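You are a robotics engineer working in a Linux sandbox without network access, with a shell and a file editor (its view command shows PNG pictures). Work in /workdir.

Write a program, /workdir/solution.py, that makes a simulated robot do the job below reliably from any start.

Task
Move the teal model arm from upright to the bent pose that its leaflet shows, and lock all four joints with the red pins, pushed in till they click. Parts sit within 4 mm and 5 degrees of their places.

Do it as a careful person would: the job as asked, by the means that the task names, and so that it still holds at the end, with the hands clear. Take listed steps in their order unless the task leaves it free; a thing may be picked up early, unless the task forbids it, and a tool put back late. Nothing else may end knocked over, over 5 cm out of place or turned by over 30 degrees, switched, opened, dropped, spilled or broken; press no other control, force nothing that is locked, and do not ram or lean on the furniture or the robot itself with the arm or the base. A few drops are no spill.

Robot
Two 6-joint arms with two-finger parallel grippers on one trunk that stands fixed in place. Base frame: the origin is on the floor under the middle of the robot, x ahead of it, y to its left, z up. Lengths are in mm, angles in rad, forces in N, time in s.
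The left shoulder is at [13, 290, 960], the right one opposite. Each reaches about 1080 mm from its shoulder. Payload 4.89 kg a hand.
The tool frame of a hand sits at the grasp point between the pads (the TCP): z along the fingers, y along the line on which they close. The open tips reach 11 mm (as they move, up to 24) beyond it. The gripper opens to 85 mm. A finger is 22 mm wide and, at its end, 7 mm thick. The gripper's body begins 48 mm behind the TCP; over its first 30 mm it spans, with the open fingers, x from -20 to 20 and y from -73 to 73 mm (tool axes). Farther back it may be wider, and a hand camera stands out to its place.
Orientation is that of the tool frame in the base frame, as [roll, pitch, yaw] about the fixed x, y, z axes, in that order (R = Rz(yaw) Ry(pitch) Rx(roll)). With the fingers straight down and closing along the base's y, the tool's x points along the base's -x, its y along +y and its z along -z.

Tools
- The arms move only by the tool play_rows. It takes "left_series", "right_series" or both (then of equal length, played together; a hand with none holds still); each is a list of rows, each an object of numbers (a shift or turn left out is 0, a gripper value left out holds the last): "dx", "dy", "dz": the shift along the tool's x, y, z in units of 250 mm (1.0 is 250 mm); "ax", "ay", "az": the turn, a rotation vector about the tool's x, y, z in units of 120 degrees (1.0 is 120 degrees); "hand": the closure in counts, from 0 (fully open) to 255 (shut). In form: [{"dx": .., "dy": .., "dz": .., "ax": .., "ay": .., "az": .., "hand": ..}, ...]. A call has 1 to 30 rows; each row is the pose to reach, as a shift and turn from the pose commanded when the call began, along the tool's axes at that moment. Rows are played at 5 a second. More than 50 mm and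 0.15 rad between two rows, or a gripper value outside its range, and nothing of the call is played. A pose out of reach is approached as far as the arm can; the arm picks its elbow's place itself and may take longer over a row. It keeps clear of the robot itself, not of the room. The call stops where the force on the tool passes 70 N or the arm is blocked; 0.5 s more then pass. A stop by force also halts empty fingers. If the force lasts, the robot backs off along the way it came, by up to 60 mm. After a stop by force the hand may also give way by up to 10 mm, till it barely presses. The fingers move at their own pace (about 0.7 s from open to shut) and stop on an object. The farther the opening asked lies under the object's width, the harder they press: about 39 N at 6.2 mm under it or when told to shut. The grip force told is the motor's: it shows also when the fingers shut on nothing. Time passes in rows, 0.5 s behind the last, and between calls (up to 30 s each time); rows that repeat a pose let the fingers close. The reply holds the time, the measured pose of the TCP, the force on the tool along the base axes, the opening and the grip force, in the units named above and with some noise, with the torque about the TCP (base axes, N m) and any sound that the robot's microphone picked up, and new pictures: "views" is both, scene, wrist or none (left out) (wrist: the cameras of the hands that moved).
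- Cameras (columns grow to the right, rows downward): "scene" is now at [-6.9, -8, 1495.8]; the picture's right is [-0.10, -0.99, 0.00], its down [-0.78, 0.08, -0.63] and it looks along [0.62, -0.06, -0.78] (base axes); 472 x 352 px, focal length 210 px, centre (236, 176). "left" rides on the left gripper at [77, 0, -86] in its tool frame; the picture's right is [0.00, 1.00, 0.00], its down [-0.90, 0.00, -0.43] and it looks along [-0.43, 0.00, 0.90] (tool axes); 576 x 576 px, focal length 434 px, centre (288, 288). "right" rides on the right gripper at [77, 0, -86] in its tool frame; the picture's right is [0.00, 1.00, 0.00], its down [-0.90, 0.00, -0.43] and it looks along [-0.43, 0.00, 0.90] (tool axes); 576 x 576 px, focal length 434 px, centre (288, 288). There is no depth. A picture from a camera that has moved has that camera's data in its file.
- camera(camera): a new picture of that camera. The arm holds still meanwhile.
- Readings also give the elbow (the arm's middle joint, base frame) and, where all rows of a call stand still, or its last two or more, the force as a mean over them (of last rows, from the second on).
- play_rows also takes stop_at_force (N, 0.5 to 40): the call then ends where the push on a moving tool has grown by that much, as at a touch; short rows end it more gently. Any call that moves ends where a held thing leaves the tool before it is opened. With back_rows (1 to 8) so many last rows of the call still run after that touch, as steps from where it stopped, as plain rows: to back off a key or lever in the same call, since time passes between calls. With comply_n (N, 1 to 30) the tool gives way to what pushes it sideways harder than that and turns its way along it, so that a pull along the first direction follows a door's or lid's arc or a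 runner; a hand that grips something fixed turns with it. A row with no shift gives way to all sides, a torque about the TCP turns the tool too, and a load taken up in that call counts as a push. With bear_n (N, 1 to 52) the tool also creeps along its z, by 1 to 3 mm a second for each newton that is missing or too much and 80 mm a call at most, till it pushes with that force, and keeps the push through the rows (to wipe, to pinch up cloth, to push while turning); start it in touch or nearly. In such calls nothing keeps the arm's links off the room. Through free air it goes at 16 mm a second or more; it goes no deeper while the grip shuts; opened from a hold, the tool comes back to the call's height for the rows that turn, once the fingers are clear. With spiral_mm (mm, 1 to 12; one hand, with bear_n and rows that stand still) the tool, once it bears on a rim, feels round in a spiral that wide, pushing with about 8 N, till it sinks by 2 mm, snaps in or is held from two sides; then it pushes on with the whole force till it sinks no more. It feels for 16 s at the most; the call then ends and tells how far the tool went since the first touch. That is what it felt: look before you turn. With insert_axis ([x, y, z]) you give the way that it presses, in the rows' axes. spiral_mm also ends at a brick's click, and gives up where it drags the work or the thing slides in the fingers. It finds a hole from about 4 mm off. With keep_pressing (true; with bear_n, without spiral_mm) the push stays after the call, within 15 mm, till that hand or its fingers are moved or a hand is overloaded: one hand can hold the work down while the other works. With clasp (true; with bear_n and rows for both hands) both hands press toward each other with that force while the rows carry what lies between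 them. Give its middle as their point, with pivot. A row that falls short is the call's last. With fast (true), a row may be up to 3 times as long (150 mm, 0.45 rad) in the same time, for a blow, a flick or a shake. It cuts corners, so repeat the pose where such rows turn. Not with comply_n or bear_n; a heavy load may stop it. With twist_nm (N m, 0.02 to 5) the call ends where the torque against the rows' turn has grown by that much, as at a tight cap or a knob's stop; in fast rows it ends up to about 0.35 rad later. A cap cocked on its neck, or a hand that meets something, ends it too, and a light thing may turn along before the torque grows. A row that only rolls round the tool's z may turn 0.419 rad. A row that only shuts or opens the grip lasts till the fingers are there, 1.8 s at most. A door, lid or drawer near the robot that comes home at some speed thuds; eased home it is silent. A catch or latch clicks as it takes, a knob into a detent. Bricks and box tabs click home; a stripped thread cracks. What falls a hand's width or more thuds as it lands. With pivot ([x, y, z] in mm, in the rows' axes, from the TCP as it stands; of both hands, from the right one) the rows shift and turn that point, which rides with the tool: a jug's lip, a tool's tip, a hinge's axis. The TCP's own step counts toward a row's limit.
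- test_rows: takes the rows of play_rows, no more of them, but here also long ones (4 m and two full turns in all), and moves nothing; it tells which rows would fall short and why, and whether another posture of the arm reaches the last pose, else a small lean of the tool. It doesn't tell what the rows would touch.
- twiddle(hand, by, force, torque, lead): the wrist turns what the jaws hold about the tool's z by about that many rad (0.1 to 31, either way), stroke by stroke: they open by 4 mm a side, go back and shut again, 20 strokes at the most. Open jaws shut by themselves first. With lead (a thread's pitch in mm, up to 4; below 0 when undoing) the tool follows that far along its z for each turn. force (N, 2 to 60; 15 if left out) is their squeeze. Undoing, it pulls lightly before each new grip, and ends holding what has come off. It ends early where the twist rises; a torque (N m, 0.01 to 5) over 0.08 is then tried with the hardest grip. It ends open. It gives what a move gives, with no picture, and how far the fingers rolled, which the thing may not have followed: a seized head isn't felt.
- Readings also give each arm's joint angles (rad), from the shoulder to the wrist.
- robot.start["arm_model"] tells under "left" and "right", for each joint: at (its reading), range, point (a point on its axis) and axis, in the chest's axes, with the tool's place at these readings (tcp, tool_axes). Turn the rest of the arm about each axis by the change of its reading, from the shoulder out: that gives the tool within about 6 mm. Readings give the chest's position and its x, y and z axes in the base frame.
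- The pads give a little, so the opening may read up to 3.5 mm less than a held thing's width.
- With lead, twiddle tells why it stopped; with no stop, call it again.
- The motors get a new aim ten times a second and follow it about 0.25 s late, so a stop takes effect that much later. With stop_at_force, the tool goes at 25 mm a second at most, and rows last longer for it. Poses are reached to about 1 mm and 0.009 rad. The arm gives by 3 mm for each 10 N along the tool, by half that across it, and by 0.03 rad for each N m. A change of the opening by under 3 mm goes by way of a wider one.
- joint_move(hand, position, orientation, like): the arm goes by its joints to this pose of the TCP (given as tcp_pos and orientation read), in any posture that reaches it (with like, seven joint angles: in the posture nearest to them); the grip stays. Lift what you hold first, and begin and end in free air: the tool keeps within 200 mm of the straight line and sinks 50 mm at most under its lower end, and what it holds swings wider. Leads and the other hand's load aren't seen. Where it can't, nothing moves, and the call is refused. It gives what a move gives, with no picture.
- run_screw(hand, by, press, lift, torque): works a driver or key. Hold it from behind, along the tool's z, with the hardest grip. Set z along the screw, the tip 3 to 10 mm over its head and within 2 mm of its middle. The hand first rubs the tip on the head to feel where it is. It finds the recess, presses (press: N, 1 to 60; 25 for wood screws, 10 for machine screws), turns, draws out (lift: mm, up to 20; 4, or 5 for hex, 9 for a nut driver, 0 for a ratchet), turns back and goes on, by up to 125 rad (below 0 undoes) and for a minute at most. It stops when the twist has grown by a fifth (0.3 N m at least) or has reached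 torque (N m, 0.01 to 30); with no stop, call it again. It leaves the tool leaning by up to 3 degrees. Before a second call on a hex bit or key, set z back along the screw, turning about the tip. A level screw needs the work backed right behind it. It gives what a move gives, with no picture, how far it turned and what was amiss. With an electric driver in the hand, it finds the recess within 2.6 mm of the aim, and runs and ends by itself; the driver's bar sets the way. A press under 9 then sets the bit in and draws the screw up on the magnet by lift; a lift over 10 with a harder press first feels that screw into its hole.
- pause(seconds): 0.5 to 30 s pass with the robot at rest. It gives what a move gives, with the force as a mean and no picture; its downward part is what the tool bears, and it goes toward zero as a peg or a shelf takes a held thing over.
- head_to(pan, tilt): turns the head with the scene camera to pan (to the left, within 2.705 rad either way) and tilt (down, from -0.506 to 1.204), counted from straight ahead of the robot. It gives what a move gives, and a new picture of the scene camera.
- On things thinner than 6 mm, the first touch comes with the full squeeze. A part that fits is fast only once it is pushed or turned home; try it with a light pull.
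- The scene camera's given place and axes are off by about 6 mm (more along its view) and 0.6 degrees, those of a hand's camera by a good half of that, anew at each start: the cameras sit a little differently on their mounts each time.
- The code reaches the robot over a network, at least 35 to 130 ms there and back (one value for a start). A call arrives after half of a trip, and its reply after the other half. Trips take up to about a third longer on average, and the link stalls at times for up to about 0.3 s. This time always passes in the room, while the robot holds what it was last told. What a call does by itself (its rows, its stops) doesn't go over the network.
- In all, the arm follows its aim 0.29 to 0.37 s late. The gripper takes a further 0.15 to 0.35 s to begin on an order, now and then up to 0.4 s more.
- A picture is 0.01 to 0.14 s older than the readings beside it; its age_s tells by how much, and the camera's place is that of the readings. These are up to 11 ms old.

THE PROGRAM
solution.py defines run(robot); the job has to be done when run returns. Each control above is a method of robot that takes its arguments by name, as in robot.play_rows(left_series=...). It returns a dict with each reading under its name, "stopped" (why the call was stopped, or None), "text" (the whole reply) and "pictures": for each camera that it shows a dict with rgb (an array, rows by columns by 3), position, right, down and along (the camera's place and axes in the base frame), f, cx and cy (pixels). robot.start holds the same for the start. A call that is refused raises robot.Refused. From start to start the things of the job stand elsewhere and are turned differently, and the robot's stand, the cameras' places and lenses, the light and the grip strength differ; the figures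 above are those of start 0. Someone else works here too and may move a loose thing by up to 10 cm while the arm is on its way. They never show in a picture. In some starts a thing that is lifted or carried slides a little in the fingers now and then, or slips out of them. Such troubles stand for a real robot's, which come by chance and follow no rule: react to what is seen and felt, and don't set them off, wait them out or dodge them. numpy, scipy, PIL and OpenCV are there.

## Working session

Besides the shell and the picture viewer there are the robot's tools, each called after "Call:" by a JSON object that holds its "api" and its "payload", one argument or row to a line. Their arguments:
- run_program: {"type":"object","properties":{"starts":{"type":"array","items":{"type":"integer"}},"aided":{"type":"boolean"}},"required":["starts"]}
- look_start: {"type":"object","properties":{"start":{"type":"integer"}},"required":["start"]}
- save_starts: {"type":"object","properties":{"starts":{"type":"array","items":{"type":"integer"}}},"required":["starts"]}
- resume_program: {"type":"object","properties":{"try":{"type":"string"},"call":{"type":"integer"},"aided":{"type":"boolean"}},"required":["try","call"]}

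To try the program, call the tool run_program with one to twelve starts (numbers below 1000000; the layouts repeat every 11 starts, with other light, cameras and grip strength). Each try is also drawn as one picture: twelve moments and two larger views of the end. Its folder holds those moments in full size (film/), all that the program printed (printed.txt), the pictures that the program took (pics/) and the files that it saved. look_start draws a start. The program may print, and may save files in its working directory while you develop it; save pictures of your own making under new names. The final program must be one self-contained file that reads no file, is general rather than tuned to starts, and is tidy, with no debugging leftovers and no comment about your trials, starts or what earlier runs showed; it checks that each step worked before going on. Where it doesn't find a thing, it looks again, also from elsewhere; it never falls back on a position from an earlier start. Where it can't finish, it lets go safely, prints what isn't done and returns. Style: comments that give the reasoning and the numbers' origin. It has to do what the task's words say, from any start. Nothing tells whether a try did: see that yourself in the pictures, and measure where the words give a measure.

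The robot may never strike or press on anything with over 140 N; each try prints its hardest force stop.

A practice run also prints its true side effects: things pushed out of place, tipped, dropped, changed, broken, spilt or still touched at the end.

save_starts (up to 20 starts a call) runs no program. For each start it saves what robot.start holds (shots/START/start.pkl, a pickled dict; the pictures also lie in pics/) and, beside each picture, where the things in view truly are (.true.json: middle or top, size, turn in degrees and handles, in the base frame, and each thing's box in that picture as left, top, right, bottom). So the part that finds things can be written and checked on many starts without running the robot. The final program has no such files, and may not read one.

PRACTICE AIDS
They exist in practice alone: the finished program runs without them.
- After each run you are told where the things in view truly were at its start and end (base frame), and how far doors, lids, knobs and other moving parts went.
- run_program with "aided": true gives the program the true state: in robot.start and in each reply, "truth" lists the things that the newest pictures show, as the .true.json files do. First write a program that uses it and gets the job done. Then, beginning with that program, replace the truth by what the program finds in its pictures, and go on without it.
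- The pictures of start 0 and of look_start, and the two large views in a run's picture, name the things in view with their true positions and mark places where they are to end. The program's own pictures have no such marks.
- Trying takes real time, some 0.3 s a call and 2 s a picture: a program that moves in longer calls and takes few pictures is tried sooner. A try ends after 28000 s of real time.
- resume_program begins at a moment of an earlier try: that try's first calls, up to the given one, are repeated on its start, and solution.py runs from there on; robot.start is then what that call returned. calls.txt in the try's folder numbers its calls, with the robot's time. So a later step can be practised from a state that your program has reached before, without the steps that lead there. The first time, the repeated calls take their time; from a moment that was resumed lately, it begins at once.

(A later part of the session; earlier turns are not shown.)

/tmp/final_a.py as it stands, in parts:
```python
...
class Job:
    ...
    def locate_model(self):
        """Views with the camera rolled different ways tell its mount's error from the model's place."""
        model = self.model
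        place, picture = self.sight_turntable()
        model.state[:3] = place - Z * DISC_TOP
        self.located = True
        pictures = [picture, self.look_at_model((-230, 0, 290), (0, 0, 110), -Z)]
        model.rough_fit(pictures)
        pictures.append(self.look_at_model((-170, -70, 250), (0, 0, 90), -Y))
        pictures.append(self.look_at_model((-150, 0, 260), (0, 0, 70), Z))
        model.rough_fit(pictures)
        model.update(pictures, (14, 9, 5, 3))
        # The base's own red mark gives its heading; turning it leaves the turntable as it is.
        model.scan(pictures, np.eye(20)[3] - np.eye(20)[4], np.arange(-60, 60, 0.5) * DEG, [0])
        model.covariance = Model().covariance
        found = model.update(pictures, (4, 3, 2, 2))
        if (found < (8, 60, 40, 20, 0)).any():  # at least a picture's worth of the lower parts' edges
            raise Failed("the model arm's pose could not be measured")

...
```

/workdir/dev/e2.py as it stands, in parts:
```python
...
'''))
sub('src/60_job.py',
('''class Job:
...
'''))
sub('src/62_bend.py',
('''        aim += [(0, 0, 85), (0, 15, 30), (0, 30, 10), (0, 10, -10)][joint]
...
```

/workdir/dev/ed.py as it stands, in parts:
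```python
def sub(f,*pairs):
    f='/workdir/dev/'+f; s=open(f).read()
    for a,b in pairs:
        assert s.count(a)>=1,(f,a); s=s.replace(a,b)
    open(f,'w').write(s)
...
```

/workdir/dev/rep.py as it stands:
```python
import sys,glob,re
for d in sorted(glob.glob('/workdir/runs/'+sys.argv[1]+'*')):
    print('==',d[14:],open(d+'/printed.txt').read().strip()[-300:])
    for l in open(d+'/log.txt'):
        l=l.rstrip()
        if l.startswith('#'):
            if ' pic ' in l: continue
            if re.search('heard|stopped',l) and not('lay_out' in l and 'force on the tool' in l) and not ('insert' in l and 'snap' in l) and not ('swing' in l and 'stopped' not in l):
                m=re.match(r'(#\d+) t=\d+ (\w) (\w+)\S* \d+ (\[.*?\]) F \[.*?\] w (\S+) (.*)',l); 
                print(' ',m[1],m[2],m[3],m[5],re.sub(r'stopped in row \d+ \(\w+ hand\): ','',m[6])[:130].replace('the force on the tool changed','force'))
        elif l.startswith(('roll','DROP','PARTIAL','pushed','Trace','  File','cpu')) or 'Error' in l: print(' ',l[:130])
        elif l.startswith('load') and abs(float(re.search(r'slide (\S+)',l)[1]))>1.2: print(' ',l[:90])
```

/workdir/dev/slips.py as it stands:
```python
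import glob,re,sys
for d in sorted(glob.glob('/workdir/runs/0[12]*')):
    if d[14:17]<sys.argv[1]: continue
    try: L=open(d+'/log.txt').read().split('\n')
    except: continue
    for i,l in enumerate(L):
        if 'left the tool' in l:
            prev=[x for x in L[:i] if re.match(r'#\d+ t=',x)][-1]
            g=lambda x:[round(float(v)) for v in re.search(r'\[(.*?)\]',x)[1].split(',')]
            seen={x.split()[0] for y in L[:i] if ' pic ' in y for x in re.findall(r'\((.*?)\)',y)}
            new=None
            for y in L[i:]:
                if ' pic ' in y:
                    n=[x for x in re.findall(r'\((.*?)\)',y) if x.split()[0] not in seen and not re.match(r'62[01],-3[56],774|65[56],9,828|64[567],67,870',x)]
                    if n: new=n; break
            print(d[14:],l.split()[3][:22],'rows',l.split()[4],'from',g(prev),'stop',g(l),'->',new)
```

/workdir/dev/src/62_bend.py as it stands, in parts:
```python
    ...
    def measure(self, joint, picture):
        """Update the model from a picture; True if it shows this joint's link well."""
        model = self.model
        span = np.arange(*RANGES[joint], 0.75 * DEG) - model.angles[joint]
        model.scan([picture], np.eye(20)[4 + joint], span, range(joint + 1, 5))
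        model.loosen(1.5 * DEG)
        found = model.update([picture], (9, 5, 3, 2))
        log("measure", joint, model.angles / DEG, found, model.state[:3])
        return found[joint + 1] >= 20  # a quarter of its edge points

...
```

Call:
{"api": "run_program", "payload": {
  "starts": [43,52,53,54,55],
  "aided": true
}}

```text
start 43: the program ran to its end; ended at 1480 s after 636 calls; force stops 0; side effects: none; picture: runs/022_start43/film.png
truly, at the start (base frame, mm): lock pin middle [550.0, -262.0, 729.0], turned -8.0 degrees; lock pin middle [529.0, -195.0, 729.0], turned 55.0 degrees; lock pin middle [654.0, -276.0, 729.0], turned -48.0 degrees; lock pin middle [751.0, -128.0, 729.0], turned -157.0 degrees; model arm hand middle [648.0, -12.0, 1010.0], turned to -0.0 degrees (shut -15.0, open 90.0); model arm forearm middle [656.0, -4.0, 952.0], turned to -0.0 degrees (shut -15.0, open 95.0); model arm upper link middle [664.0, 3.0, 869.0], turned to -0.0 degrees (shut -15.0, open 55.0); model arm turntable middle [664.0, 4.0, 779.0], turned to 45.0 degrees (shut -20.0, open 65.0); backup battery middle [585.0, 275.0, 748.0], turned -87.0 degrees; fuse packet middle [490.0, 270.0, 748.0], turned -95.0 degrees; pin holder middle [645.0, -170.0, 734.0], turned -90.0 degrees; servo motor middle [397.0, 275.0, 749.0], turned -84.0 degrees; brown mailer right inner wall middle [446.0, 366.0, 741.0], turned to 0.0 degrees (shut 90.0, open 0.0)
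truly, at the end (base frame, mm): lock pin middle [656.0, 9.0, 828.0], turned -90.0 degrees; lock pin middle [636.0, 122.0, 826.0], turned -100.0 degrees; lock pin middle [621.0, -36.0, 774.0], turned 99.0 degrees; lock pin middle [646.0, 67.0, 870.0], turned -90.0 degrees; model arm upper link middle [667.0, 30.0, 858.0], turned to 35.1 degrees (shut -15.0, open 55.0); model arm forearm middle [657.0, 99.0, 858.0], turned to 75.1 degrees (shut -15.0, open 95.0); model arm hand middle [646.0, 121.0, 816.0], turned to 69.9 degrees (shut -15.0, open 90.0); model arm turntable middle [668.0, -5.0, 779.0], turned to -0.2 degrees (shut -20.0, open 65.0); fuse packet middle [490.0, 270.0, 748.0], turned -95.0 degrees; backup battery middle [585.0, 275.0, 748.0], turned -87.0 degrees; pin holder middle [645.0, -170.0, 734.0], turned -90.0 degrees; brown mailer right inner wall middle [446.0, 366.0, 741.0], turned to 0.0 degrees (shut 90.0, open 0.0); brown mailer right wall top middle [446.0, 400.0, 741.0], turned to 0.0 degrees (shut 90.0, open 0.0); servo motor middle [397.0, 275.0, 749.0], turned -84.0 degrees; brown mailer right outer wall middle [446.0, 435.0, 741.0], turned to -0.0 degrees (shut 90.0, open 0.0); brown mailer right back ear middle [534.0, 445.0, 741.0], turned to 0.0 degrees (shut 90.0, open 0.0)
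truly, parts that move: model arm hand turns from -15 (shut) to 90 (open) degrees: -0 at the start, -0 to 70.5 on the way, 69.9 at the end; model arm forearm turns from -15 (shut) to 95 (open) degrees: -0 at the start, -0 to 75.3 on the way, 75.1 at the end; model arm upper link turns from -15 (shut) to 55 (open) degrees: -0 at the start, -0.1 to 35.4 on the way, 35.1 at the end; model arm turntable turns from -20 (shut) to 65 (open) degrees: 45 at the start, -1.5 to 45.3 on the way, -0.2 at the end; brown mailer right inner wall turns from 90 (shut) to 0 (open) degrees: 0 at the start, 0 to 0 on the way, 0 at the end; brown mailer right wall top turns from 90 (shut) to 0 (open) degrees: 0 at the start, 0 to 0 on the way, 0 at the end; brown mailer right back ear turns from 90 (shut) to 0 (open) degrees: 0 at the start, 0 to 0 on the way, 0 at the end; brown mailer right lid wing turns from 90 (shut) to 0 (open) degrees: 0 at the start, 0 to 0 on the way, 0 at the end
The pin is not between the fingers; it will be looked for again.
The pin is not between the fingers; it will be looked for again.
Done: the model arm is bent and its four pins are home.

start 52: the program ran to its end; ended at 1633 s after 692 calls; force stops 0; side effects: none; picture: runs/022_start52/film.png
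truly, at the start (base frame, mm): lock pin middle [729.0, -251.0, 729.0], turned -148.0 degrees; lock pin middle [638.0, -88.0, 730.0], turned 28.0 degrees; lock pin middle [608.0, -296.0, 729.0], turned -88.0 degrees; lock pin middle [676.0, -115.0, 729.0], turned 51.0 degrees; model arm hand middle [648.0, -12.0, 1010.0], turned to -0.0 degrees (shut -15.0, open 90.0); model arm forearm middle [656.0, -4.0, 952.0], turned to -0.0 degrees (shut -15.0, open 95.0); model arm upper link middle [664.0, 3.0, 869.0], turned to -0.0 degrees (shut -15.0, open 55.0); model arm turntable middle [664.0, 4.0, 779.0], turned to 45.0 degrees (shut -20.0, open 65.0); backup battery middle [585.0, 275.0, 748.0], turned -87.0 degrees; fuse packet middle [490.0, 270.0, 748.0], turned -95.0 degrees; servo motor middle [397.0, 275.0, 749.0], turned -84.0 degrees; brown mailer right inner wall middle [446.0, 366.0, 741.0], turned to 0.0 degrees (shut 90.0, open 0.0); pin holder middle [645.0, -170.0, 734.0], turned -90.0 degrees; brown mailer right wall top middle [446.0, 400.0, 741.0], turned to 0.0 degrees (shut 90.0, open 0.0); leaflet middle [873.0, -287.0, 853.0], turned -92.0 degrees; brown mailer right back ear middle [534.0, 445.0, 741.0], turned to 0.0 degrees (shut 90.0, open 0.0)
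truly, at the end (base frame, mm): lock pin middle [621.0, -36.0, 774.0], turned 65.0 degrees; lock pin middle [656.0, 9.0, 828.0], turned -90.0 degrees; lock pin middle [637.0, 121.0, 826.0], turned -90.0 degrees; lock pin middle [646.0, 67.0, 870.0], turned -90.0 degrees; model arm upper link middle [667.0, 30.0, 858.0], turned to 35.2 degrees (shut -15.0, open 55.0); model arm forearm middle [657.0, 99.0, 858.0], turned to 75.3 degrees (shut -15.0, open 95.0); model arm hand middle [646.0, 121.0, 815.0], turned to 70.1 degrees (shut -15.0, open 90.0); model arm turntable middle [668.0, -5.0, 779.0], turned to -0.3 degrees (shut -20.0, open 65.0); fuse packet middle [490.0, 270.0, 748.0], turned -95.0 degrees; backup battery middle [585.0, 275.0, 748.0], turned -87.0 degrees; pin holder middle [645.0, -170.0, 734.0], turned -90.0 degrees; brown mailer right inner wall middle [446.0, 366.0, 741.0], turned to 0.0 degrees (shut 90.0, open 0.0); brown mailer right wall top middle [446.0, 400.0, 741.0], turned to 0.0 degrees (shut 90.0, open 0.0); servo motor middle [397.0, 275.0, 749.0], turned -84.0 degrees; brown mailer right outer wall middle [446.0, 435.0, 741.0], turned to -0.0 degrees (shut 90.0, open 0.0); brown mailer right back ear middle [534.0, 445.0, 741.0], turned to 0.0 degrees (shut 90.0, open 0.0)
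truly, parts that move: model arm hand turns from -15 (shut) to 90 (open) degrees: -0 at the start, -0 to 70.3 on the way, 70.1 at the end; model arm forearm turns from -15 (shut) to 95 (open) degrees: -0 at the start, -0 to 75.6 on the way, 75.3 at the end; model arm upper link turns from -15 (shut) to 55 (open) degrees: -0 at the start, -0 to 35.3 on the way, 35.2 at the end; model arm turntable turns from -20 (shut) to 65 (open) degrees: 45 at the start, -1.6 to 45 on the way, -0.3 at the end; brown mailer right inner wall turns from 90 (shut) to 0 (open) degrees: 0 at the start, 0 to 0 on the way, 0 at the end; brown mailer right wall top turns from 90 (shut) to 0 (open) degrees: 0 at the start, 0 to 0 on the way, 0 at the end; brown mailer right back ear turns from 90 (shut) to 0 (open) degrees: 0 at the start, 0 to 0 on the way, 0 at the end; brown mailer right outer wall turns from 90 (shut) to 0 (open) degrees: -0 at the start, -0 to -0 on the way, -0 at the end
Done: the model arm is bent and its four pins are home.

start 53: the program ran to its end; ended at 1528 s after 670 calls; force stops 0; side effects: none; picture: runs/022_start53/film.png
truly, at the start (base frame, mm): lock pin middle [509.0, -159.0, 729.0], turned -59.0 degrees; lock pin middle [716.0, -114.0, 729.0], turned -161.0 degrees; lock pin middle [537.0, -218.0, 752.0], turned 69.0 degrees; lock pin middle [728.0, -248.0, 729.0], turned 122.0 degrees; model arm forearm middle [656.0, -4.0, 952.0], turned to -0.0 degrees (shut -15.0, open 95.0); model arm hand middle [648.0, -12.0, 1010.0], turned to -0.0 degrees (shut -15.0, open 90.0); model arm upper link middle [664.0, 3.0, 869.0], turned to -0.0 degrees (shut -15.0, open 55.0); model arm turntable middle [664.0, 4.0, 779.0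], turned to 45.0 degrees (shut -20.0, open 65.0); backup battery middle [585.0, 275.0, 748.0], turned -87.0 degrees; fuse packet middle [490.0, 270.0, 748.0], turned -95.0 degrees; servo motor middle [397.0, 275.0, 749.0], turned -84.0 degrees; pin holder middle [610.0, -180.0, 734.0], turned -83.0 degrees; leaflet middle [871.0, -259.0, 853.0], turned -90.0 degrees; brown mailer right inner wall middle [446.0, 366.0, 741.0], turned to 0.0 degrees (shut 90.0, open 0.0); brown mailer right wall top middle [446.0, 400.0, 741.0], turned to 0.0 degrees (shut 90.0, open 0.0); brown mailer right back ear middle [534.0, 445.0, 741.0], turned to 0.0 degrees (shut 90.0, open 0.0)
truly, at the end (base frame, mm): lock pin middle [646.0, 67.0, 870.0], turned -90.0 degrees; lock pin middle [621.0, -36.0, 774.0], turned 46.0 degrees; lock pin middle [637.0, 121.0, 825.0], turned -90.0 degrees; lock pin middle [656.0, 9.0, 828.0], turned 90.0 degrees; model arm upper link middle [667.0, 30.0, 858.0], turned to 35.3 degrees (shut -15.0, open 55.0); model arm forearm middle [658.0, 99.0, 858.0], turned to 75.3 degrees (shut -15.0, open 95.0); model arm hand middle [646.0, 121.0, 815.0], turned to 70.0 degrees (shut -15.0, open 90.0); model arm turntable middle [668.0, -5.0, 779.0], turned to -0.3 degrees (shut -20.0, open 65.0); fuse packet middle [490.0, 270.0, 748.0], turned -95.0 degrees; backup battery middle [585.0, 275.0, 748.0], turned -87.0 degrees; pin holder middle [610.0, -180.0, 734.0], turned -83.0 degrees; brown mailer right inner wall middle [446.0, 366.0, 741.0], turned to 0.0 degrees (shut 90.0, open 0.0); brown mailer right wall top middle [446.0, 400.0, 741.0], turned to 0.0 degrees (shut 90.0, open 0.0); servo motor middle [397.0, 275.0, 749.0], turned -84.0 degrees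; brown mailer right outer wall middle [446.0, 435.0, 741.0], turned to -0.0 degrees (shut 90.0, open 0.0); brown mailer right back ear middle [534.0, 445.0, 741.0], turned to 0.0 degrees (shut 90.0, open 0.0)
truly, parts that move: model arm forearm turns from -15 (shut) to 95 (open) degrees: -0 at the start, -0 to 75.4 on the way, 75.3 at the end; model arm hand turns from -15 (shut) to 90 (open) degrees: -0 at the start, -0 to 70.3 on the way, 70 at the end; model arm upper link turns from -15 (shut) to 55 (open) degrees: -0 at the start, -0.1 to 35.4 on the way, 35.3 at the end; model arm turntable turns from -20 (shut) to 65 (open) degrees: 45 at the start, -1.2 to 45.1 on the way, -0.3 at the end; brown mailer right inner wall turns from 90 (shut) to 0 (open) degrees: 0 at the start, 0 to 0 on the way, 0 at the end; brown mailer right wall top turns from 90 (shut) to 0 (open) degrees: 0 at the start, 0 to 0 on the way, 0 at the end; brown mailer right back ear turns from 90 (shut) to 0 (open) degrees: 0 at the start, 0 to 0 on the way, 0 at the end; brown mailer right outer wall turns from 90 (shut) to 0 (open) degrees: -0 at the start, -0 to -0 on the way, -0 at the end
The pin is not between the fingers; it will be looked for again.
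Done: the model arm is bent and its four pins are home.

start 54: the program ran to its end; ended at 1265 s after 571 calls; force stops 0; side effects: none; picture: runs/022_start54/film.png
truly, at the start (base frame, mm): lock pin middle [550.0, -262.0, 729.0], turned -8.0 degrees; lock pin middle [529.0, -195.0, 729.0], turned 55.0 degrees; lock pin middle [654.0, -276.0, 729.0], turned -48.0 degrees; lock pin middle [751.0, -128.0, 729.0], turned -157.0 degrees; model arm hand middle [648.0, -12.0, 1010.0], turned to -0.0 degrees (shut -15.0, open 90.0); model arm forearm middle [656.0, -4.0, 952.0], turned to -0.0 degrees (shut -15.0, open 95.0); model arm upper link middle [664.0, 3.0, 869.0], turned to -0.0 degrees (shut -15.0, open 55.0); model arm turntable middle [664.0, 4.0, 779.0], turned to 45.0 degrees (shut -20.0, open 65.0); pin holder middle [645.0, -170.0, 734.0], turned -90.0 degrees; backup battery middle [585.0, 275.0, 748.0], turned -87.0 degrees; fuse packet middle [490.0, 270.0, 748.0], turned -95.0 degrees; servo motor middle [397.0, 275.0, 749.0], turned -84.0 degrees
truly, at the end (base frame, mm): lock pin middle [656.0, 9.0, 828.0], turned -90.0 degrees; lock pin middle [637.0, 121.0, 826.0], turned 90.0 degrees; lock pin middle [621.0, -36.0, 774.0], turned 51.0 degrees; lock pin middle [646.0, 67.0, 870.0], turned -90.0 degrees; model arm upper link middle [667.0, 30.0, 858.0], turned to 35.2 degrees (shut -15.0, open 55.0); model arm forearm middle [657.0, 99.0, 858.0], turned to 75.0 degrees (shut -15.0, open 95.0); model arm hand middle [646.0, 121.0, 816.0], turned to 69.9 degrees (shut -15.0, open 90.0); model arm turntable middle [668.0, -5.0, 779.0], turned to -0.3 degrees (shut -20.0, open 65.0); fuse packet middle [490.0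, 270.0, 748.0], turned -95.0 degrees; backup battery middle [585.0, 275.0, 748.0], turned -87.0 degrees; pin holder middle [645.0, -170.0, 734.0], turned -90.0 degrees; brown mailer right inner wall middle [446.0, 366.0, 741.0], turned to 0.0 degrees (shut 90.0, open 0.0); brown mailer right wall top middle [446.0, 400.0, 741.0], turned to 0.0 degrees (shut 90.0, open 0.0); servo motor middle [397.0, 275.0, 749.0], turned -84.0 degrees; brown mailer right outer wall middle [446.0, 435.0, 741.0], turned to -0.0 degrees (shut 90.0, open 0.0); brown mailer right back ear middle [534.0, 445.0, 741.0], turned to 0.0 degrees (shut 90.0, open 0.0)
truly, parts that move: model arm hand turns from -15 (shut) to 90 (open) degrees: -0 at the start, -0 to 70.3 on the way, 69.9 at the end; model arm forearm turns from -15 (shut) to 95 (open) degrees: -0 at the start, -0 to 75.3 on the way, 75 at the end; model arm upper link turns from -15 (shut) to 55 (open) degrees: -0 at the start, -0.1 to 35.4 on the way, 35.2 at the end; model arm turntable turns from -20 (shut) to 65 (open) degrees: 45 at the start, -1.3 to 45.1 on the way, -0.3 at the end; brown mailer right inner wall turns from 90 (shut) to 0 (open) degrees: 0 at the start, 0 to 0 on the way, 0 at the end; brown mailer right wall top turns from 90 (shut) to 0 (open) degrees: 0 at the start, 0 to 0 on the way, 0 at the end; brown mailer right outer wall turns from 90 (shut) to 0 (open) degrees: -0 at the start, -0 to -0 on the way, -0 at the end; brown mailer right back ear turns from 90 (shut) to 0 (open) degrees: 0 at the start, 0 to 0 on the way, 0 at the end
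Done: the model arm is bent and its four pins are home.

start 55: the program ran to its end; ended at 1465 s after 631 calls; force stops 0; side effects: none; picture: runs/022_start55/film.png
truly, at the start (base frame, mm): lock pin middle [504.0, -207.0, 729.0], turned -91.0 degrees; lock pin middle [723.0, -267.0, 729.0], turned -11.0 degrees; lock pin middle [647.0, -247.0, 729.0], turned 173.0 degrees; lock pin middle [574.0, -242.0, 729.0], turned -105.0 degrees; model arm forearm middle [656.0, -4.0, 952.0], turned to -0.0 degrees (shut -15.0, open 95.0); model arm hand middle [648.0, -12.0, 1010.0], turned to -0.0 degrees (shut -15.0, open 90.0); model arm upper link middle [664.0, 3.0, 869.0], turned to -0.0 degrees (shut -15.0, open 55.0); model arm turntable middle [664.0, 4.0, 779.0], turned to 45.0 degrees (shut -20.0, open 65.0); backup battery middle [585.0, 275.0, 748.0], turned -87.0 degrees; fuse packet middle [490.0, 270.0, 748.0], turned -95.0 degrees; servo motor middle [397.0, 275.0, 749.0], turned -84.0 degrees; pin holder middle [645.0, -170.0, 734.0], turned -90.0 degrees; brown mailer right inner wall middle [446.0, 366.0, 741.0], turned to 0.0 degrees (shut 90.0, open 0.0); brown mailer right wall top middle [446.0, 400.0, 741.0], turned to 0.0 degrees (shut 90.0, open 0.0); leaflet middle [867.0, -257.0, 853.0], turned -91.0 degrees; brown mailer right back ear middle [534.0, 445.0, 741.0], turned to 0.0 degrees (shut 90.0, open 0.0)
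truly, at the end (base frame, mm): lock pin middle [637.0, 121.0, 825.0], turned -90.0 degrees; lock pin middle [646.0, 67.0, 870.0], turned -90.0 degrees; lock pin middle [621.0, -36.0, 774.0], turned 72.0 degrees; lock pin middle [656.0, 9.0, 828.0], turned -90.0 degrees; model arm upper link middle [667.0, 30.0, 858.0], turned to 35.2 degrees (shut -15.0, open 55.0); model arm forearm middle [657.0, 99.0, 858.0], turned to 75.3 degrees (shut -15.0, open 95.0); model arm hand middle [646.0, 121.0, 815.0], turned to 70.0 degrees (shut -15.0, open 90.0); model arm turntable middle [668.0, -5.0, 779.0], turned to -0.3 degrees (shut -20.0, open 65.0); fuse packet middle [490.0, 270.0, 748.0], turned -95.0 degrees; backup battery middle [585.0, 275.0, 748.0], turned -87.0 degrees; pin holder middle [645.0, -170.0, 734.0], turned -90.0 degrees; brown mailer right inner wall middle [446.0, 366.0, 741.0], turned to 0.0 degrees (shut 90.0, open 0.0); brown mailer right wall top middle [446.0, 400.0, 741.0], turned to 0.0 degrees (shut 90.0, open 0.0); servo motor middle [397.0, 275.0, 749.0], turned -84.0 degrees; brown mailer right outer wall middle [446.0, 435.0, 741.0], turned to -0.0 degrees (shut 90.0, open 0.0); brown mailer right back ear middle [534.0, 445.0, 741.0], turned to 0.0 degrees (shut 90.0, open 0.0)
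truly, parts that move: model arm forearm turns from -15 (shut) to 95 (open) degrees: -0 at the start, -0 to 75.6 on the way, 75.3 at the end; model arm hand turns from -15 (shut) to 90 (open) degrees: -0 at the start, -0 to 70.6 on the way, 70 at the end; model arm upper link turns from -15 (shut) to 55 (open) degrees: -0 at the start, -0.1 to 35.4 on the way, 35.2 at the end; model arm turntable turns from -20 (shut) to 65 (open) degrees: 45 at the start, -1.5 to 45 on the way, -0.3 at the end; brown mailer right inner wall turns from 90 (shut) to 0 (open) degrees: 0 at the start, 0 to 0 on the way, 0 at the end; brown mailer right wall top turns from 90 (shut) to 0 (open) degrees: 0 at the start, 0 to 0 on the way, 0 at the end; brown mailer right back ear turns from 90 (shut) to 0 (open) degrees: 0 at the start, 0 to 0 on the way, 0 at the end; brown mailer right lid wing turns from 90 (shut) to 0 (open) degrees: 0 at the start, 0 to 0 on the way, 0 at the end
Done: the model arm is bent and its four pins are home.
```

```bash
cd /workdir/dev; python rep.py 022 | grep -v DROP | cut -c1-170; python slips.py 022; grep -c DROP ../runs/022*/log.txt; grep -n -B9 -A1 'left the tool' ../runs/022_start43/log.txt | cut -c1-170 | head -24
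```

```text
== 022_start43 The pin is not between the fingers; it will be looked for again.
The pin is not between the fingers; it will be looked for again.
Done: the model arm is bent and its four pins are home.
  #357 r travel 0.0 the held thing left the tool
  #456 r travel 0.0 the held thing left the tool
  #516 r travel 0.0 the held thing left the tool
  #534 r travel 0.1 the held thing left the tool
  #587 r travel 0.3 the held thing left the tool;
  cpu 255.1
== 022_start52 Done: the model arm is bent and its four pins are home.
  roll [0.14, -0.99, -0.0] -4 0
  roll [0.29, 0.96, -0.0] -1 -20
  roll [-0.19, 0.98, -0.0] -4 0
  roll [0.19, -0.98, -0.0] -1 -20
  load [-5.45, 0.0, 19.79] [0.64, 0.0, 0.77] slide 1.39 0.3 [-0.19, 35.28, 75.42, 69.92]
  cpu 304.15
== 022_start53 The pin is not between the fingers; it will be looked for again.
Done: the model arm is bent and its four pins are home.
  #61 r travel 0.1 the held thing left the tool
  #166 r insert 17.7 force
  cpu 230.79
== 022_start54 Done: the model arm is bent and its four pins are home.
  cpu 209.79
== 022_start55 Done: the model arm is bent and its four pins are home.
  #178 r insert 17.6 force
  roll [0.09, 1.0, -0.0] -4 0
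  cpu 234.73
022_start43 travel<_lk<work rows 30 from [558, -94, 758] stop [579, -130, 813] -> ['543,-58,729 y51 t90']
022_start43 travel<_lk<work rows 30 from [558, -96, 757] stop [567, -105, 767] -> ['587,-99,729 y-116 t90']
022_start43 travel<_lk<work rows 30 from [558, -94, 758] stop [576, -114, 792] -> ['593,-95,744 y58 t180']
022_start43 travel<lay_out<fetch_p rows 24 from [576, -95, 792] stop [548, -94, 792] -> ['574,-75,744 y15 t180']
022_start43 travel<insert<lock rows 16 from [558, -93, 758] stop [558, -50, 841] -> ['607,-93,729 y89 t90']
022_start53 travel<insert<lock rows 27 from [524, -98, 758] stop [575, -59, 817] -> ['671,-120,729 y-163 t90']
../runs/022_start43/log.txt:10
../runs/022_start52/log.txt:10
../runs/022_start53/log.txt:10
../runs/022_start54/log.txt:10
../runs/022_start55/log.txt:10
424-#349 t=850 r travel<pick<fetch_pin 9 [520.0, -94.8, 777.4] F [-0.9, -0.1, -0.1] w 32.0 
425-#350 pic 70 right pick<fetch_pin<_lk (582,-94,729 y91 t90) (621,-36,774 y98 t0) (646,67,870 y-90 t90) t-0.3 u35.1 f75.3 h70.3
426-pick [569.86, -94.57, 728.83] [569.8, -94.47, 728.81] [1.0, 0.01, 0.0] 1.01 open 32 tool z [0.77, -0.0, -0.64]
427-#351 t=851 r pick<fetch_pin<_lk 2 [527.3, -95.6, 771.1] F [-0.1, -1.1, 1.0] w 31.4 
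428-#352 t=853 r pick<fetch_pin<_lk 2 [542.5, -93.8, 758.0] F [0.7, -0.6, 0.3] w 31.4 
429-#353 t=854 r settle<pick<fetch_pin 2 [542.2, -95.1, 758.0] F [0.6, 0.0, 0.2] w 31.8 
430-#354 t=856 r pick<fetch_pin<_lk 6 [558.0, -94.7, 746.2] F [0.3, 0.0, -0.5] w 31.7 
431-#355 t=858 r grip<pick<fetch_pin 4 [557.9, -94.5, 746.0] F [0.1, 0.7, 0.4] w 17.5 
432-#356 t=860 r pick<fetch_pin<_lk 3 [558.1, -94.5, 758.3] F [0.5, -0.7, -1.6] w 17.5 
433:#357 t=866 r travel<_lk<work 30 [579.2, -129.9, 813.0] F [0.3, 1.0, 0.0] w 0.0 stopped in row 16 (right hand): the held thing left the tool
434-DROP 4 [645.31, -250.12, 792.71]
--
544-#448 pic 88 right pick<fetch_pin<_lk (582,-96,729 y-90 t90) (621,-36,774 y98 t0) (646,67,870 y-90 t90) t-0.3 u35.1 f75.3 h70.3
545-pick [569.86, -94.57, 728.83] [569.56, -96.15, 728.87] [1.0, -0.0, -0.0] 1.01 open 32 tool z [0.77, -0.0, -0.64]
546-#449 t=1097 r pick<fetch_pin<_lk 2 [526.3, -95.9, 771.3] F [1.0, 0.0, -0.9] w 31.5 
547-#450 t=1099 r pick<fetch_pin<_lk 2 [543.4, -96.3, 757.9] F [0.9, -0.8, 0.0] w 31.5 
548-#451 t=1100 r settle<pick<fetch_pin 2 [542.2, -96.3, 758.8] F [0.1, -0.5, -0.4] w 31.5 
549-#452 t=1102 r pick<fetch_pin<_lk 6 [556.8, -95.8, 745.7] F [0.9, -0.5, 0.3] w 31.5 
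550-#453 t=1103 r settle<pick<fetch_pin 2 [557.8, -96.0, 745.2] F [1.0, 0.3, 0.0] w 31.5 
551-#454 t=1105 r grip<pick<fetch_pin 4 [557.8, -95.9, 745.2] F [-0.5, -0.6, -0.2] w 17.2 
552-#455 t=1107 r pick<fetch_pin<_lk 3 [557.9, -95.7, 756.6] F [-0.2, -0.4, 0.6] w 17.2 
553:#456 t=1112 r travel<_lk<work 30 [567.2, -104.6, 767.2] F [0.7, 1.3, 0.1] w 0.0 stopped in row 12 (right hand): the held thing left the tool
554-DROP 7 [605.76, -138.28, 783.37]
--
```

```bash
cd /workdir/dev; python - <<'E'
from ed import *
sub('src/62_bend.py',('# a quarter of its edge points','# about a quarter of its edge points'))
sub('src/60_job.py',("# at least a picture's worth of the lower parts' edges","# most of one picture's edges, for the lower parts"))
E
python final.py; python -m py_compile ../solution.py; cp ../solution.py /tmp/final_b.py; cp -r src /tmp/src_final_b; diff /tmp/final_a.py ../solution.py; grep -n -i -E "trial|start [0-9]|earlier run|truth|open\(|pickle|harness|practice" ../solution.py; grep -n "print(" ../solution.py; tail -32 ../solution.py
```

```text
1542 lines; long: [] False
106a107
>             print("The pin is not between the fingers; it will be looked for again.")
1081c1082
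<         if (found < (8, 60, 40, 20, 0)).any():  # at least a picture's worth of the lower parts' edges
---
>         if (found < (8, 60, 40, 20, 0)).any():  # most of one picture's edges, for the lower parts
1100c1101
<         return found[joint + 1] >= 20  # a quarter of its edge points
---
>         return found[joint + 1] >= 20  # about a quarter of its edge points
1155d1155
< 
107:            print("The pin is not between the fingers; it will be looked for again.")
1531:                print("While letting go:", reason)
1538:        print("Done: the model arm is bent and its four pins are home.")
1541:        print(f"Stopped: {reason}. Joints still to lock: {unlocked}.")
            self.bend(joint)
            self.lock(joint)
        self.inspect()

    def give_up(self):
        """Lay down what is held, open both hands and draw them back."""
        def put_down(arm):
            if arm.load:
                self.lay_out()

        def withdraw(arm):
            if arm.load:  # there was no free place for it: lower it where it is
                arm.move(np.r_[arm.pose[0][:2], self.model.table], step=5, stop_at_force=4)
            arm.grip(max(arm.opening, 32))
            arm.move(*backed(arm.pose, 70), stop_at_force=15)

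        for step, arm in ((put_down, self.right), (withdraw, self.right), (withdraw, self.left)):
            try:
                step(arm)
            except (Failed, self.robot.Refused) as reason:
                print("While letting go:", reason)


def run(robot):
    job = Job(robot)
    try:
        job.work()
        print("Done: the model arm is bent and its four pins are home.")
    except (Failed, robot.Refused, np.linalg.LinAlgError) as reason:
        unlocked = ", ".join(JOINTS[len(job.model.pinned):]) or "none"
        print(f"Stopped: {reason}. Joints still to lock: {unlocked}.")
        job.give_up()
```

Call:
{"api": "run_program", "payload": {
  "starts": [56,57,58,59,60,61,62,63,64,65,66]
}}

```text
start 56: the program ran to its end; ended at 569 s after 261 calls; force stops 0; side effects: none; picture: runs/023_start56/film.png
truly, at the start (base frame, mm): lock pin middle [592.0, -123.0, 729.0], turned 109.0 degrees; lock pin middle [522.0, -184.0, 729.0], turned -7.0 degrees; lock pin middle [646.0, -256.0, 729.0], turned 37.0 degrees; lock pin middle [582.0, -279.0, 729.0], turned -56.0 degrees; model arm hand middle [648.0, -12.0, 1010.0], turned to -0.0 degrees (shut -15.0, open 90.0); model arm forearm middle [656.0, -4.0, 952.0], turned to -0.0 degrees (shut -15.0, open 95.0); model arm upper link middle [664.0, 3.0, 869.0], turned to -0.0 degrees (shut -15.0, open 55.0); model arm turntable middle [664.0, 4.0, 779.0], turned to 45.0 degrees (shut -20.0, open 65.0); backup battery middle [585.0, 275.0, 748.0], turned -87.0 degrees; fuse packet middle [490.0, 270.0, 748.0], turned -95.0 degrees; servo motor middle [397.0, 275.0, 749.0], turned -84.0 degrees; brown mailer right inner wall middle [446.0, 366.0, 741.0], turned to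 0.0 degrees (shut 90.0, open 0.0); pin holder middle [645.0, -170.0, 734.0], turned -90.0 degrees; brown mailer right wall top middle [446.0, 400.0, 741.0], turned to 0.0 degrees (shut 90.0, open 0.0); brown mailer right back ear middle [534.0, 445.0, 741.0], turned to 0.0 degrees (shut 90.0, open 0.0); brown mailer right outer wall middle [446.0, 435.0, 741.0], turned to -0.0 degrees (shut 90.0, open 0.0)
truly, at the end (base frame, mm): lock pin middle [637.0, 121.0, 825.0], turned -90.0 degrees; lock pin middle [646.0, 67.0, 870.0], turned -90.0 degrees; lock pin middle [621.0, -36.0, 774.0], turned 65.0 degrees; lock pin middle [656.0, 9.0, 828.0], turned -90.0 degrees; model arm upper link middle [667.0, 30.0, 858.0], turned to 35.1 degrees (shut -15.0, open 55.0); model arm forearm middle [658.0, 99.0, 858.0], turned to 75.6 degrees (shut -15.0, open 95.0); model arm hand middle [646.0, 121.0, 815.0], turned to 70.3 degrees (shut -15.0, open 90.0); model arm turntable middle [668.0, -5.0, 779.0], turned to -0.3 degrees (shut -20.0, open 65.0); fuse packet middle [490.0, 270.0, 748.0], turned -95.0 degrees; backup battery middle [585.0, 275.0, 748.0], turned -87.0 degrees; pin holder middle [645.0, -170.0, 734.0], turned -90.0 degrees; brown mailer right inner wall middle [446.0, 366.0, 741.0], turned to 0.0 degrees (shut 90.0, open 0.0); brown mailer right wall top middle [446.0, 400.0, 741.0], turned to 0.0 degrees (shut 90.0, open 0.0); servo motor middle [397.0, 275.0, 749.0], turned -84.0 degrees; brown mailer right outer wall middle [446.0, 435.0, 741.0], turned to -0.0 degrees (shut 90.0, open 0.0); brown mailer right back ear middle [534.0, 445.0, 741.0], turned to 0.0 degrees (shut 90.0, open 0.0)
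truly, parts that move: model arm hand turns from -15 (shut) to 90 (open) degrees: -0 at the start, -0 to 70.7 on the way, 70.3 at the end; model arm forearm turns from -15 (shut) to 95 (open) degrees: -0 at the start, -0 to 75.7 on the way, 75.6 at the end; model arm upper link turns from -15 (shut) to 55 (open) degrees: -0 at the start, -0.2 to 35.1 on the way, 35.1 at the end; model arm turntable turns from -20 (shut) to 65 (open) degrees: 45 at the start, -1.6 to 45.3 on the way, -0.3 at the end; brown mailer right inner wall turns from 90 (shut) to 0 (open) degrees: 0 at the start, 0 to 0 on the way, 0 at the end; brown mailer right wall top turns from 90 (shut) to 0 (open) degrees: 0 at the start, 0 to 0 on the way, 0 at the end; brown mailer right back ear turns from 90 (shut) to 0 (open) degrees: 0 at the start, 0 to 0 on the way, 0 at the end; brown mailer right outer wall turns from 90 (shut) to 0 (open) degrees: -0 at the start, -0 to -0 on the way, -0 at the end
Done: the model arm is bent and its four pins are home.

start 57: the program ran to its end; ended at 548 s after 244 calls; force stops 0; side effects: none; picture: runs/023_start57/film.png
truly, at the start (base frame, mm): lock pin middle [720.0, -110.0, 729.0], turned -99.0 degrees; lock pin middle [591.0, -286.0, 729.0], turned 123.0 degrees; lock pin middle [737.0, -258.0, 729.0], turned -109.0 degrees; lock pin middle [641.0, -230.0, 729.0], turned 78.0 degrees; model arm hand middle [648.0, -12.0, 1010.0], turned to -0.0 degrees (shut -15.0, open 90.0); model arm forearm middle [656.0, -4.0, 952.0], turned to -0.0 degrees (shut -15.0, open 95.0); model arm upper link middle [664.0, 3.0, 869.0], turned to -0.0 degrees (shut -15.0, open 55.0); model arm turntable middle [664.0, 4.0, 779.0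], turned to 45.0 degrees (shut -20.0, open 65.0); backup battery middle [585.0, 275.0, 748.0], turned -87.0 degrees; fuse packet middle [490.0, 270.0, 748.0], turned -95.0 degrees; servo motor middle [397.0, 275.0, 749.0], turned -84.0 degrees; brown mailer right inner wall middle [446.0, 366.0, 741.0], turned to 0.0 degrees (shut 90.0, open 0.0); pin holder middle [645.0, -170.0, 734.0], turned -90.0 degrees; brown mailer right wall top middle [446.0, 400.0, 741.0], turned to 0.0 degrees (shut 90.0, open 0.0); brown mailer right back ear middle [534.0, 445.0, 741.0], turned to 0.0 degrees (shut 90.0, open 0.0); brown mailer right outer wall middle [446.0, 435.0, 741.0], turned to -0.0 degrees (shut 90.0, open 0.0)
truly, at the end (base frame, mm): lock pin middle [637.0, 122.0, 826.0], turned -90.0 degrees; lock pin middle [646.0, 67.0, 870.0], turned -90.0 degrees; lock pin middle [621.0, -36.0, 774.0], turned 95.0 degrees; lock pin middle [656.0, 9.0, 828.0], turned -90.0 degrees; model arm upper link middle [667.0, 30.0, 858.0], turned to 35.2 degrees (shut -15.0, open 55.0); model arm forearm middle [657.0, 100.0, 858.0], turned to 74.9 degrees (shut -15.0, open 95.0); model arm hand middle [646.0, 122.0, 816.0], turned to 69.7 degrees (shut -15.0, open 90.0); model arm turntable middle [668.0, -5.0, 779.0], turned to -0.3 degrees (shut -20.0, open 65.0); fuse packet middle [490.0, 270.0, 748.0], turned -95.0 degrees; backup battery middle [585.0, 275.0, 748.0], turned -87.0 degrees; pin holder middle [645.0, -170.0, 734.0], turned -90.0 degrees; brown mailer right inner wall middle [446.0, 366.0, 741.0], turned to 0.0 degrees (shut 90.0, open 0.0); brown mailer right wall top middle [446.0, 400.0, 741.0], turned to 0.0 degrees (shut 90.0, open 0.0); servo motor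 middle [397.0, 275.0, 749.0], turned -84.0 degrees; brown mailer right outer wall middle [446.0, 435.0, 741.0], turned to -0.0 degrees (shut 90.0, open 0.0); brown mailer right back ear middle [534.0, 445.0, 741.0], turned to 0.0 degrees (shut 90.0, open 0.0)
truly, parts that move: model arm hand turns from -15 (shut) to 90 (open) degrees: -0 at the start, -0 to 70.4 on the way, 69.7 at the end; model arm forearm turns from -15 (shut) to 95 (open) degrees: -0 at the start, -0 to 75.3 on the way, 74.9 at the end; model arm upper link turns from -15 (shut) to 55 (open) degrees: -0 at the start, -0 to 35.2 on the way, 35.2 at the end; model arm turntable turns from -20 (shut) to 65 (open) degrees: 45 at the start, -1.5 to 45 on the way, -0.3 at the end; brown mailer right inner wall turns from 90 (shut) to 0 (open) degrees: 0 at the start, 0 to 0 on the way, 0 at the end; brown mailer right wall top turns from 90 (shut) to 0 (open) degrees: 0 at the start, 0 to 0 on the way, 0 at the end; brown mailer right back ear turns from 90 (shut) to 0 (open) degrees: 0 at the start, 0 to 0 on the way, 0 at the end; brown mailer right outer wall turns from 90 (shut) to 0 (open) degrees: -0 at the start, -0 to -0 on the way, -0 at the end
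Done: the model arm is bent and its four pins are home.

start 58: the program ran to its end; ended at 539 s after 234 calls; force stops 0; side effects: none; picture: runs/023_start58/film.png
truly, at the start (base frame, mm): lock pin middle [602.0, -121.0, 729.0], turned -80.0 degrees; lock pin middle [756.0, -110.0, 729.0], turned 164.0 degrees; lock pin middle [746.0, -230.0, 729.0], turned -13.0 degrees; lock pin middle [626.0, -259.0, 729.0], turned -87.0 degrees; model arm hand middle [648.0, -12.0, 1010.0], turned to -0.0 degrees (shut -15.0, open 90.0); model arm forearm middle [656.0, -4.0, 952.0], turned to -0.0 degrees (shut -15.0, open 95.0); model arm upper link middle [664.0, 3.0, 869.0], turned to -0.0 degrees (shut -15.0, open 55.0); model arm turntable middle [664.0, 4.0, 779.0], turned to 45.0 degrees (shut -20.0, open 65.0); backup battery middle [585.0, 275.0, 748.0], turned -87.0 degrees; fuse packet middle [490.0, 270.0, 748.0], turned -95.0 degrees; pin holder middle [645.0, -170.0, 734.0], turned -90.0 degrees; servo motor middle [397.0, 275.0, 749.0], turned -84.0 degrees; brown mailer right inner wall middle [446.0, 366.0, 741.0], turned to 0.0 degrees (shut 90.0, open 0.0); brown mailer right wall top middle [446.0, 400.0, 741.0], turned to 0.0 degrees (shut 90.0, open 0.0)
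truly, at the end (base frame, mm): lock pin middle [636.0, 121.0, 825.0], turned 90.0 degrees; lock pin middle [656.0, 9.0, 828.0], turned -90.0 degrees; lock pin middle [621.0, -36.0, 774.0], turned 77.0 degrees; lock pin middle [646.0, 67.0, 870.0], turned -90.0 degrees; model arm upper link middle [667.0, 30.0, 858.0], turned to 35.3 degrees (shut -15.0, open 55.0); model arm forearm middle [657.0, 99.0, 858.0], turned to 75.4 degrees (shut -15.0, open 95.0); model arm hand middle [646.0, 121.0, 815.0], turned to 70.1 degrees (shut -15.0, open 90.0); model arm turntable middle [668.0, -5.0, 779.0], turned to -0.2 degrees (shut -20.0, open 65.0); fuse packet middle [490.0, 270.0, 748.0], turned -95.0 degrees; backup battery middle [585.0, 275.0, 748.0], turned -87.0 degrees; pin holder middle [645.0, -170.0, 734.0], turned -90.0 degrees; brown mailer right inner wall middle [446.0, 366.0, 741.0], turned to 0.0 degrees (shut 90.0, open 0.0); brown mailer right wall top middle [446.0, 400.0, 741.0], turned to 0.0 degrees (shut 90.0, open 0.0); servo motor middle [397.0, 275.0, 749.0], turned -84.0 degrees; brown mailer right outer wall middle [446.0, 435.0, 741.0], turned to -0.0 degrees (shut 90.0, open 0.0); brown mailer right back ear middle [534.0, 445.0, 741.0], turned to 0.0 degrees (shut 90.0, open 0.0)
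truly, parts that move: model arm hand turns from -15 (shut) to 90 (open) degrees: -0 at the start, -0 to 70.1 on the way, 70.1 at the end; model arm forearm turns from -15 (shut) to 95 (open) degrees: -0 at the start, -0 to 75.5 on the way, 75.4 at the end; model arm upper link turns from -15 (shut) to 55 (open) degrees: -0 at the start, -0.2 to 35.5 on the way, 35.3 at the end; model arm turntable turns from -20 (shut) to 65 (open) degrees: 45 at the start, -1.1 to 45 on the way, -0.2 at the end; brown mailer right inner wall turns from 90 (shut) to 0 (open) degrees: 0 at the start, 0 to 0 on the way, 0 at the end; brown mailer right wall top turns from 90 (shut) to 0 (open) degrees: 0 at the start, 0 to 0 on the way, 0 at the end; brown mailer right outer wall turns from 90 (shut) to 0 (open) degrees: -0 at the start, -0 to -0 on the way, -0 at the end; brown mailer right back ear turns from 90 (shut) to 0 (open) degrees: 0 at the start, 0 to 0 on the way, 0 at the end
Done: the model arm is bent and its four pins are home.

start 59: the program ran to its end; ended at 539 s after 252 calls; force stops 0; side effects: none; picture: runs/023_start59/film.png
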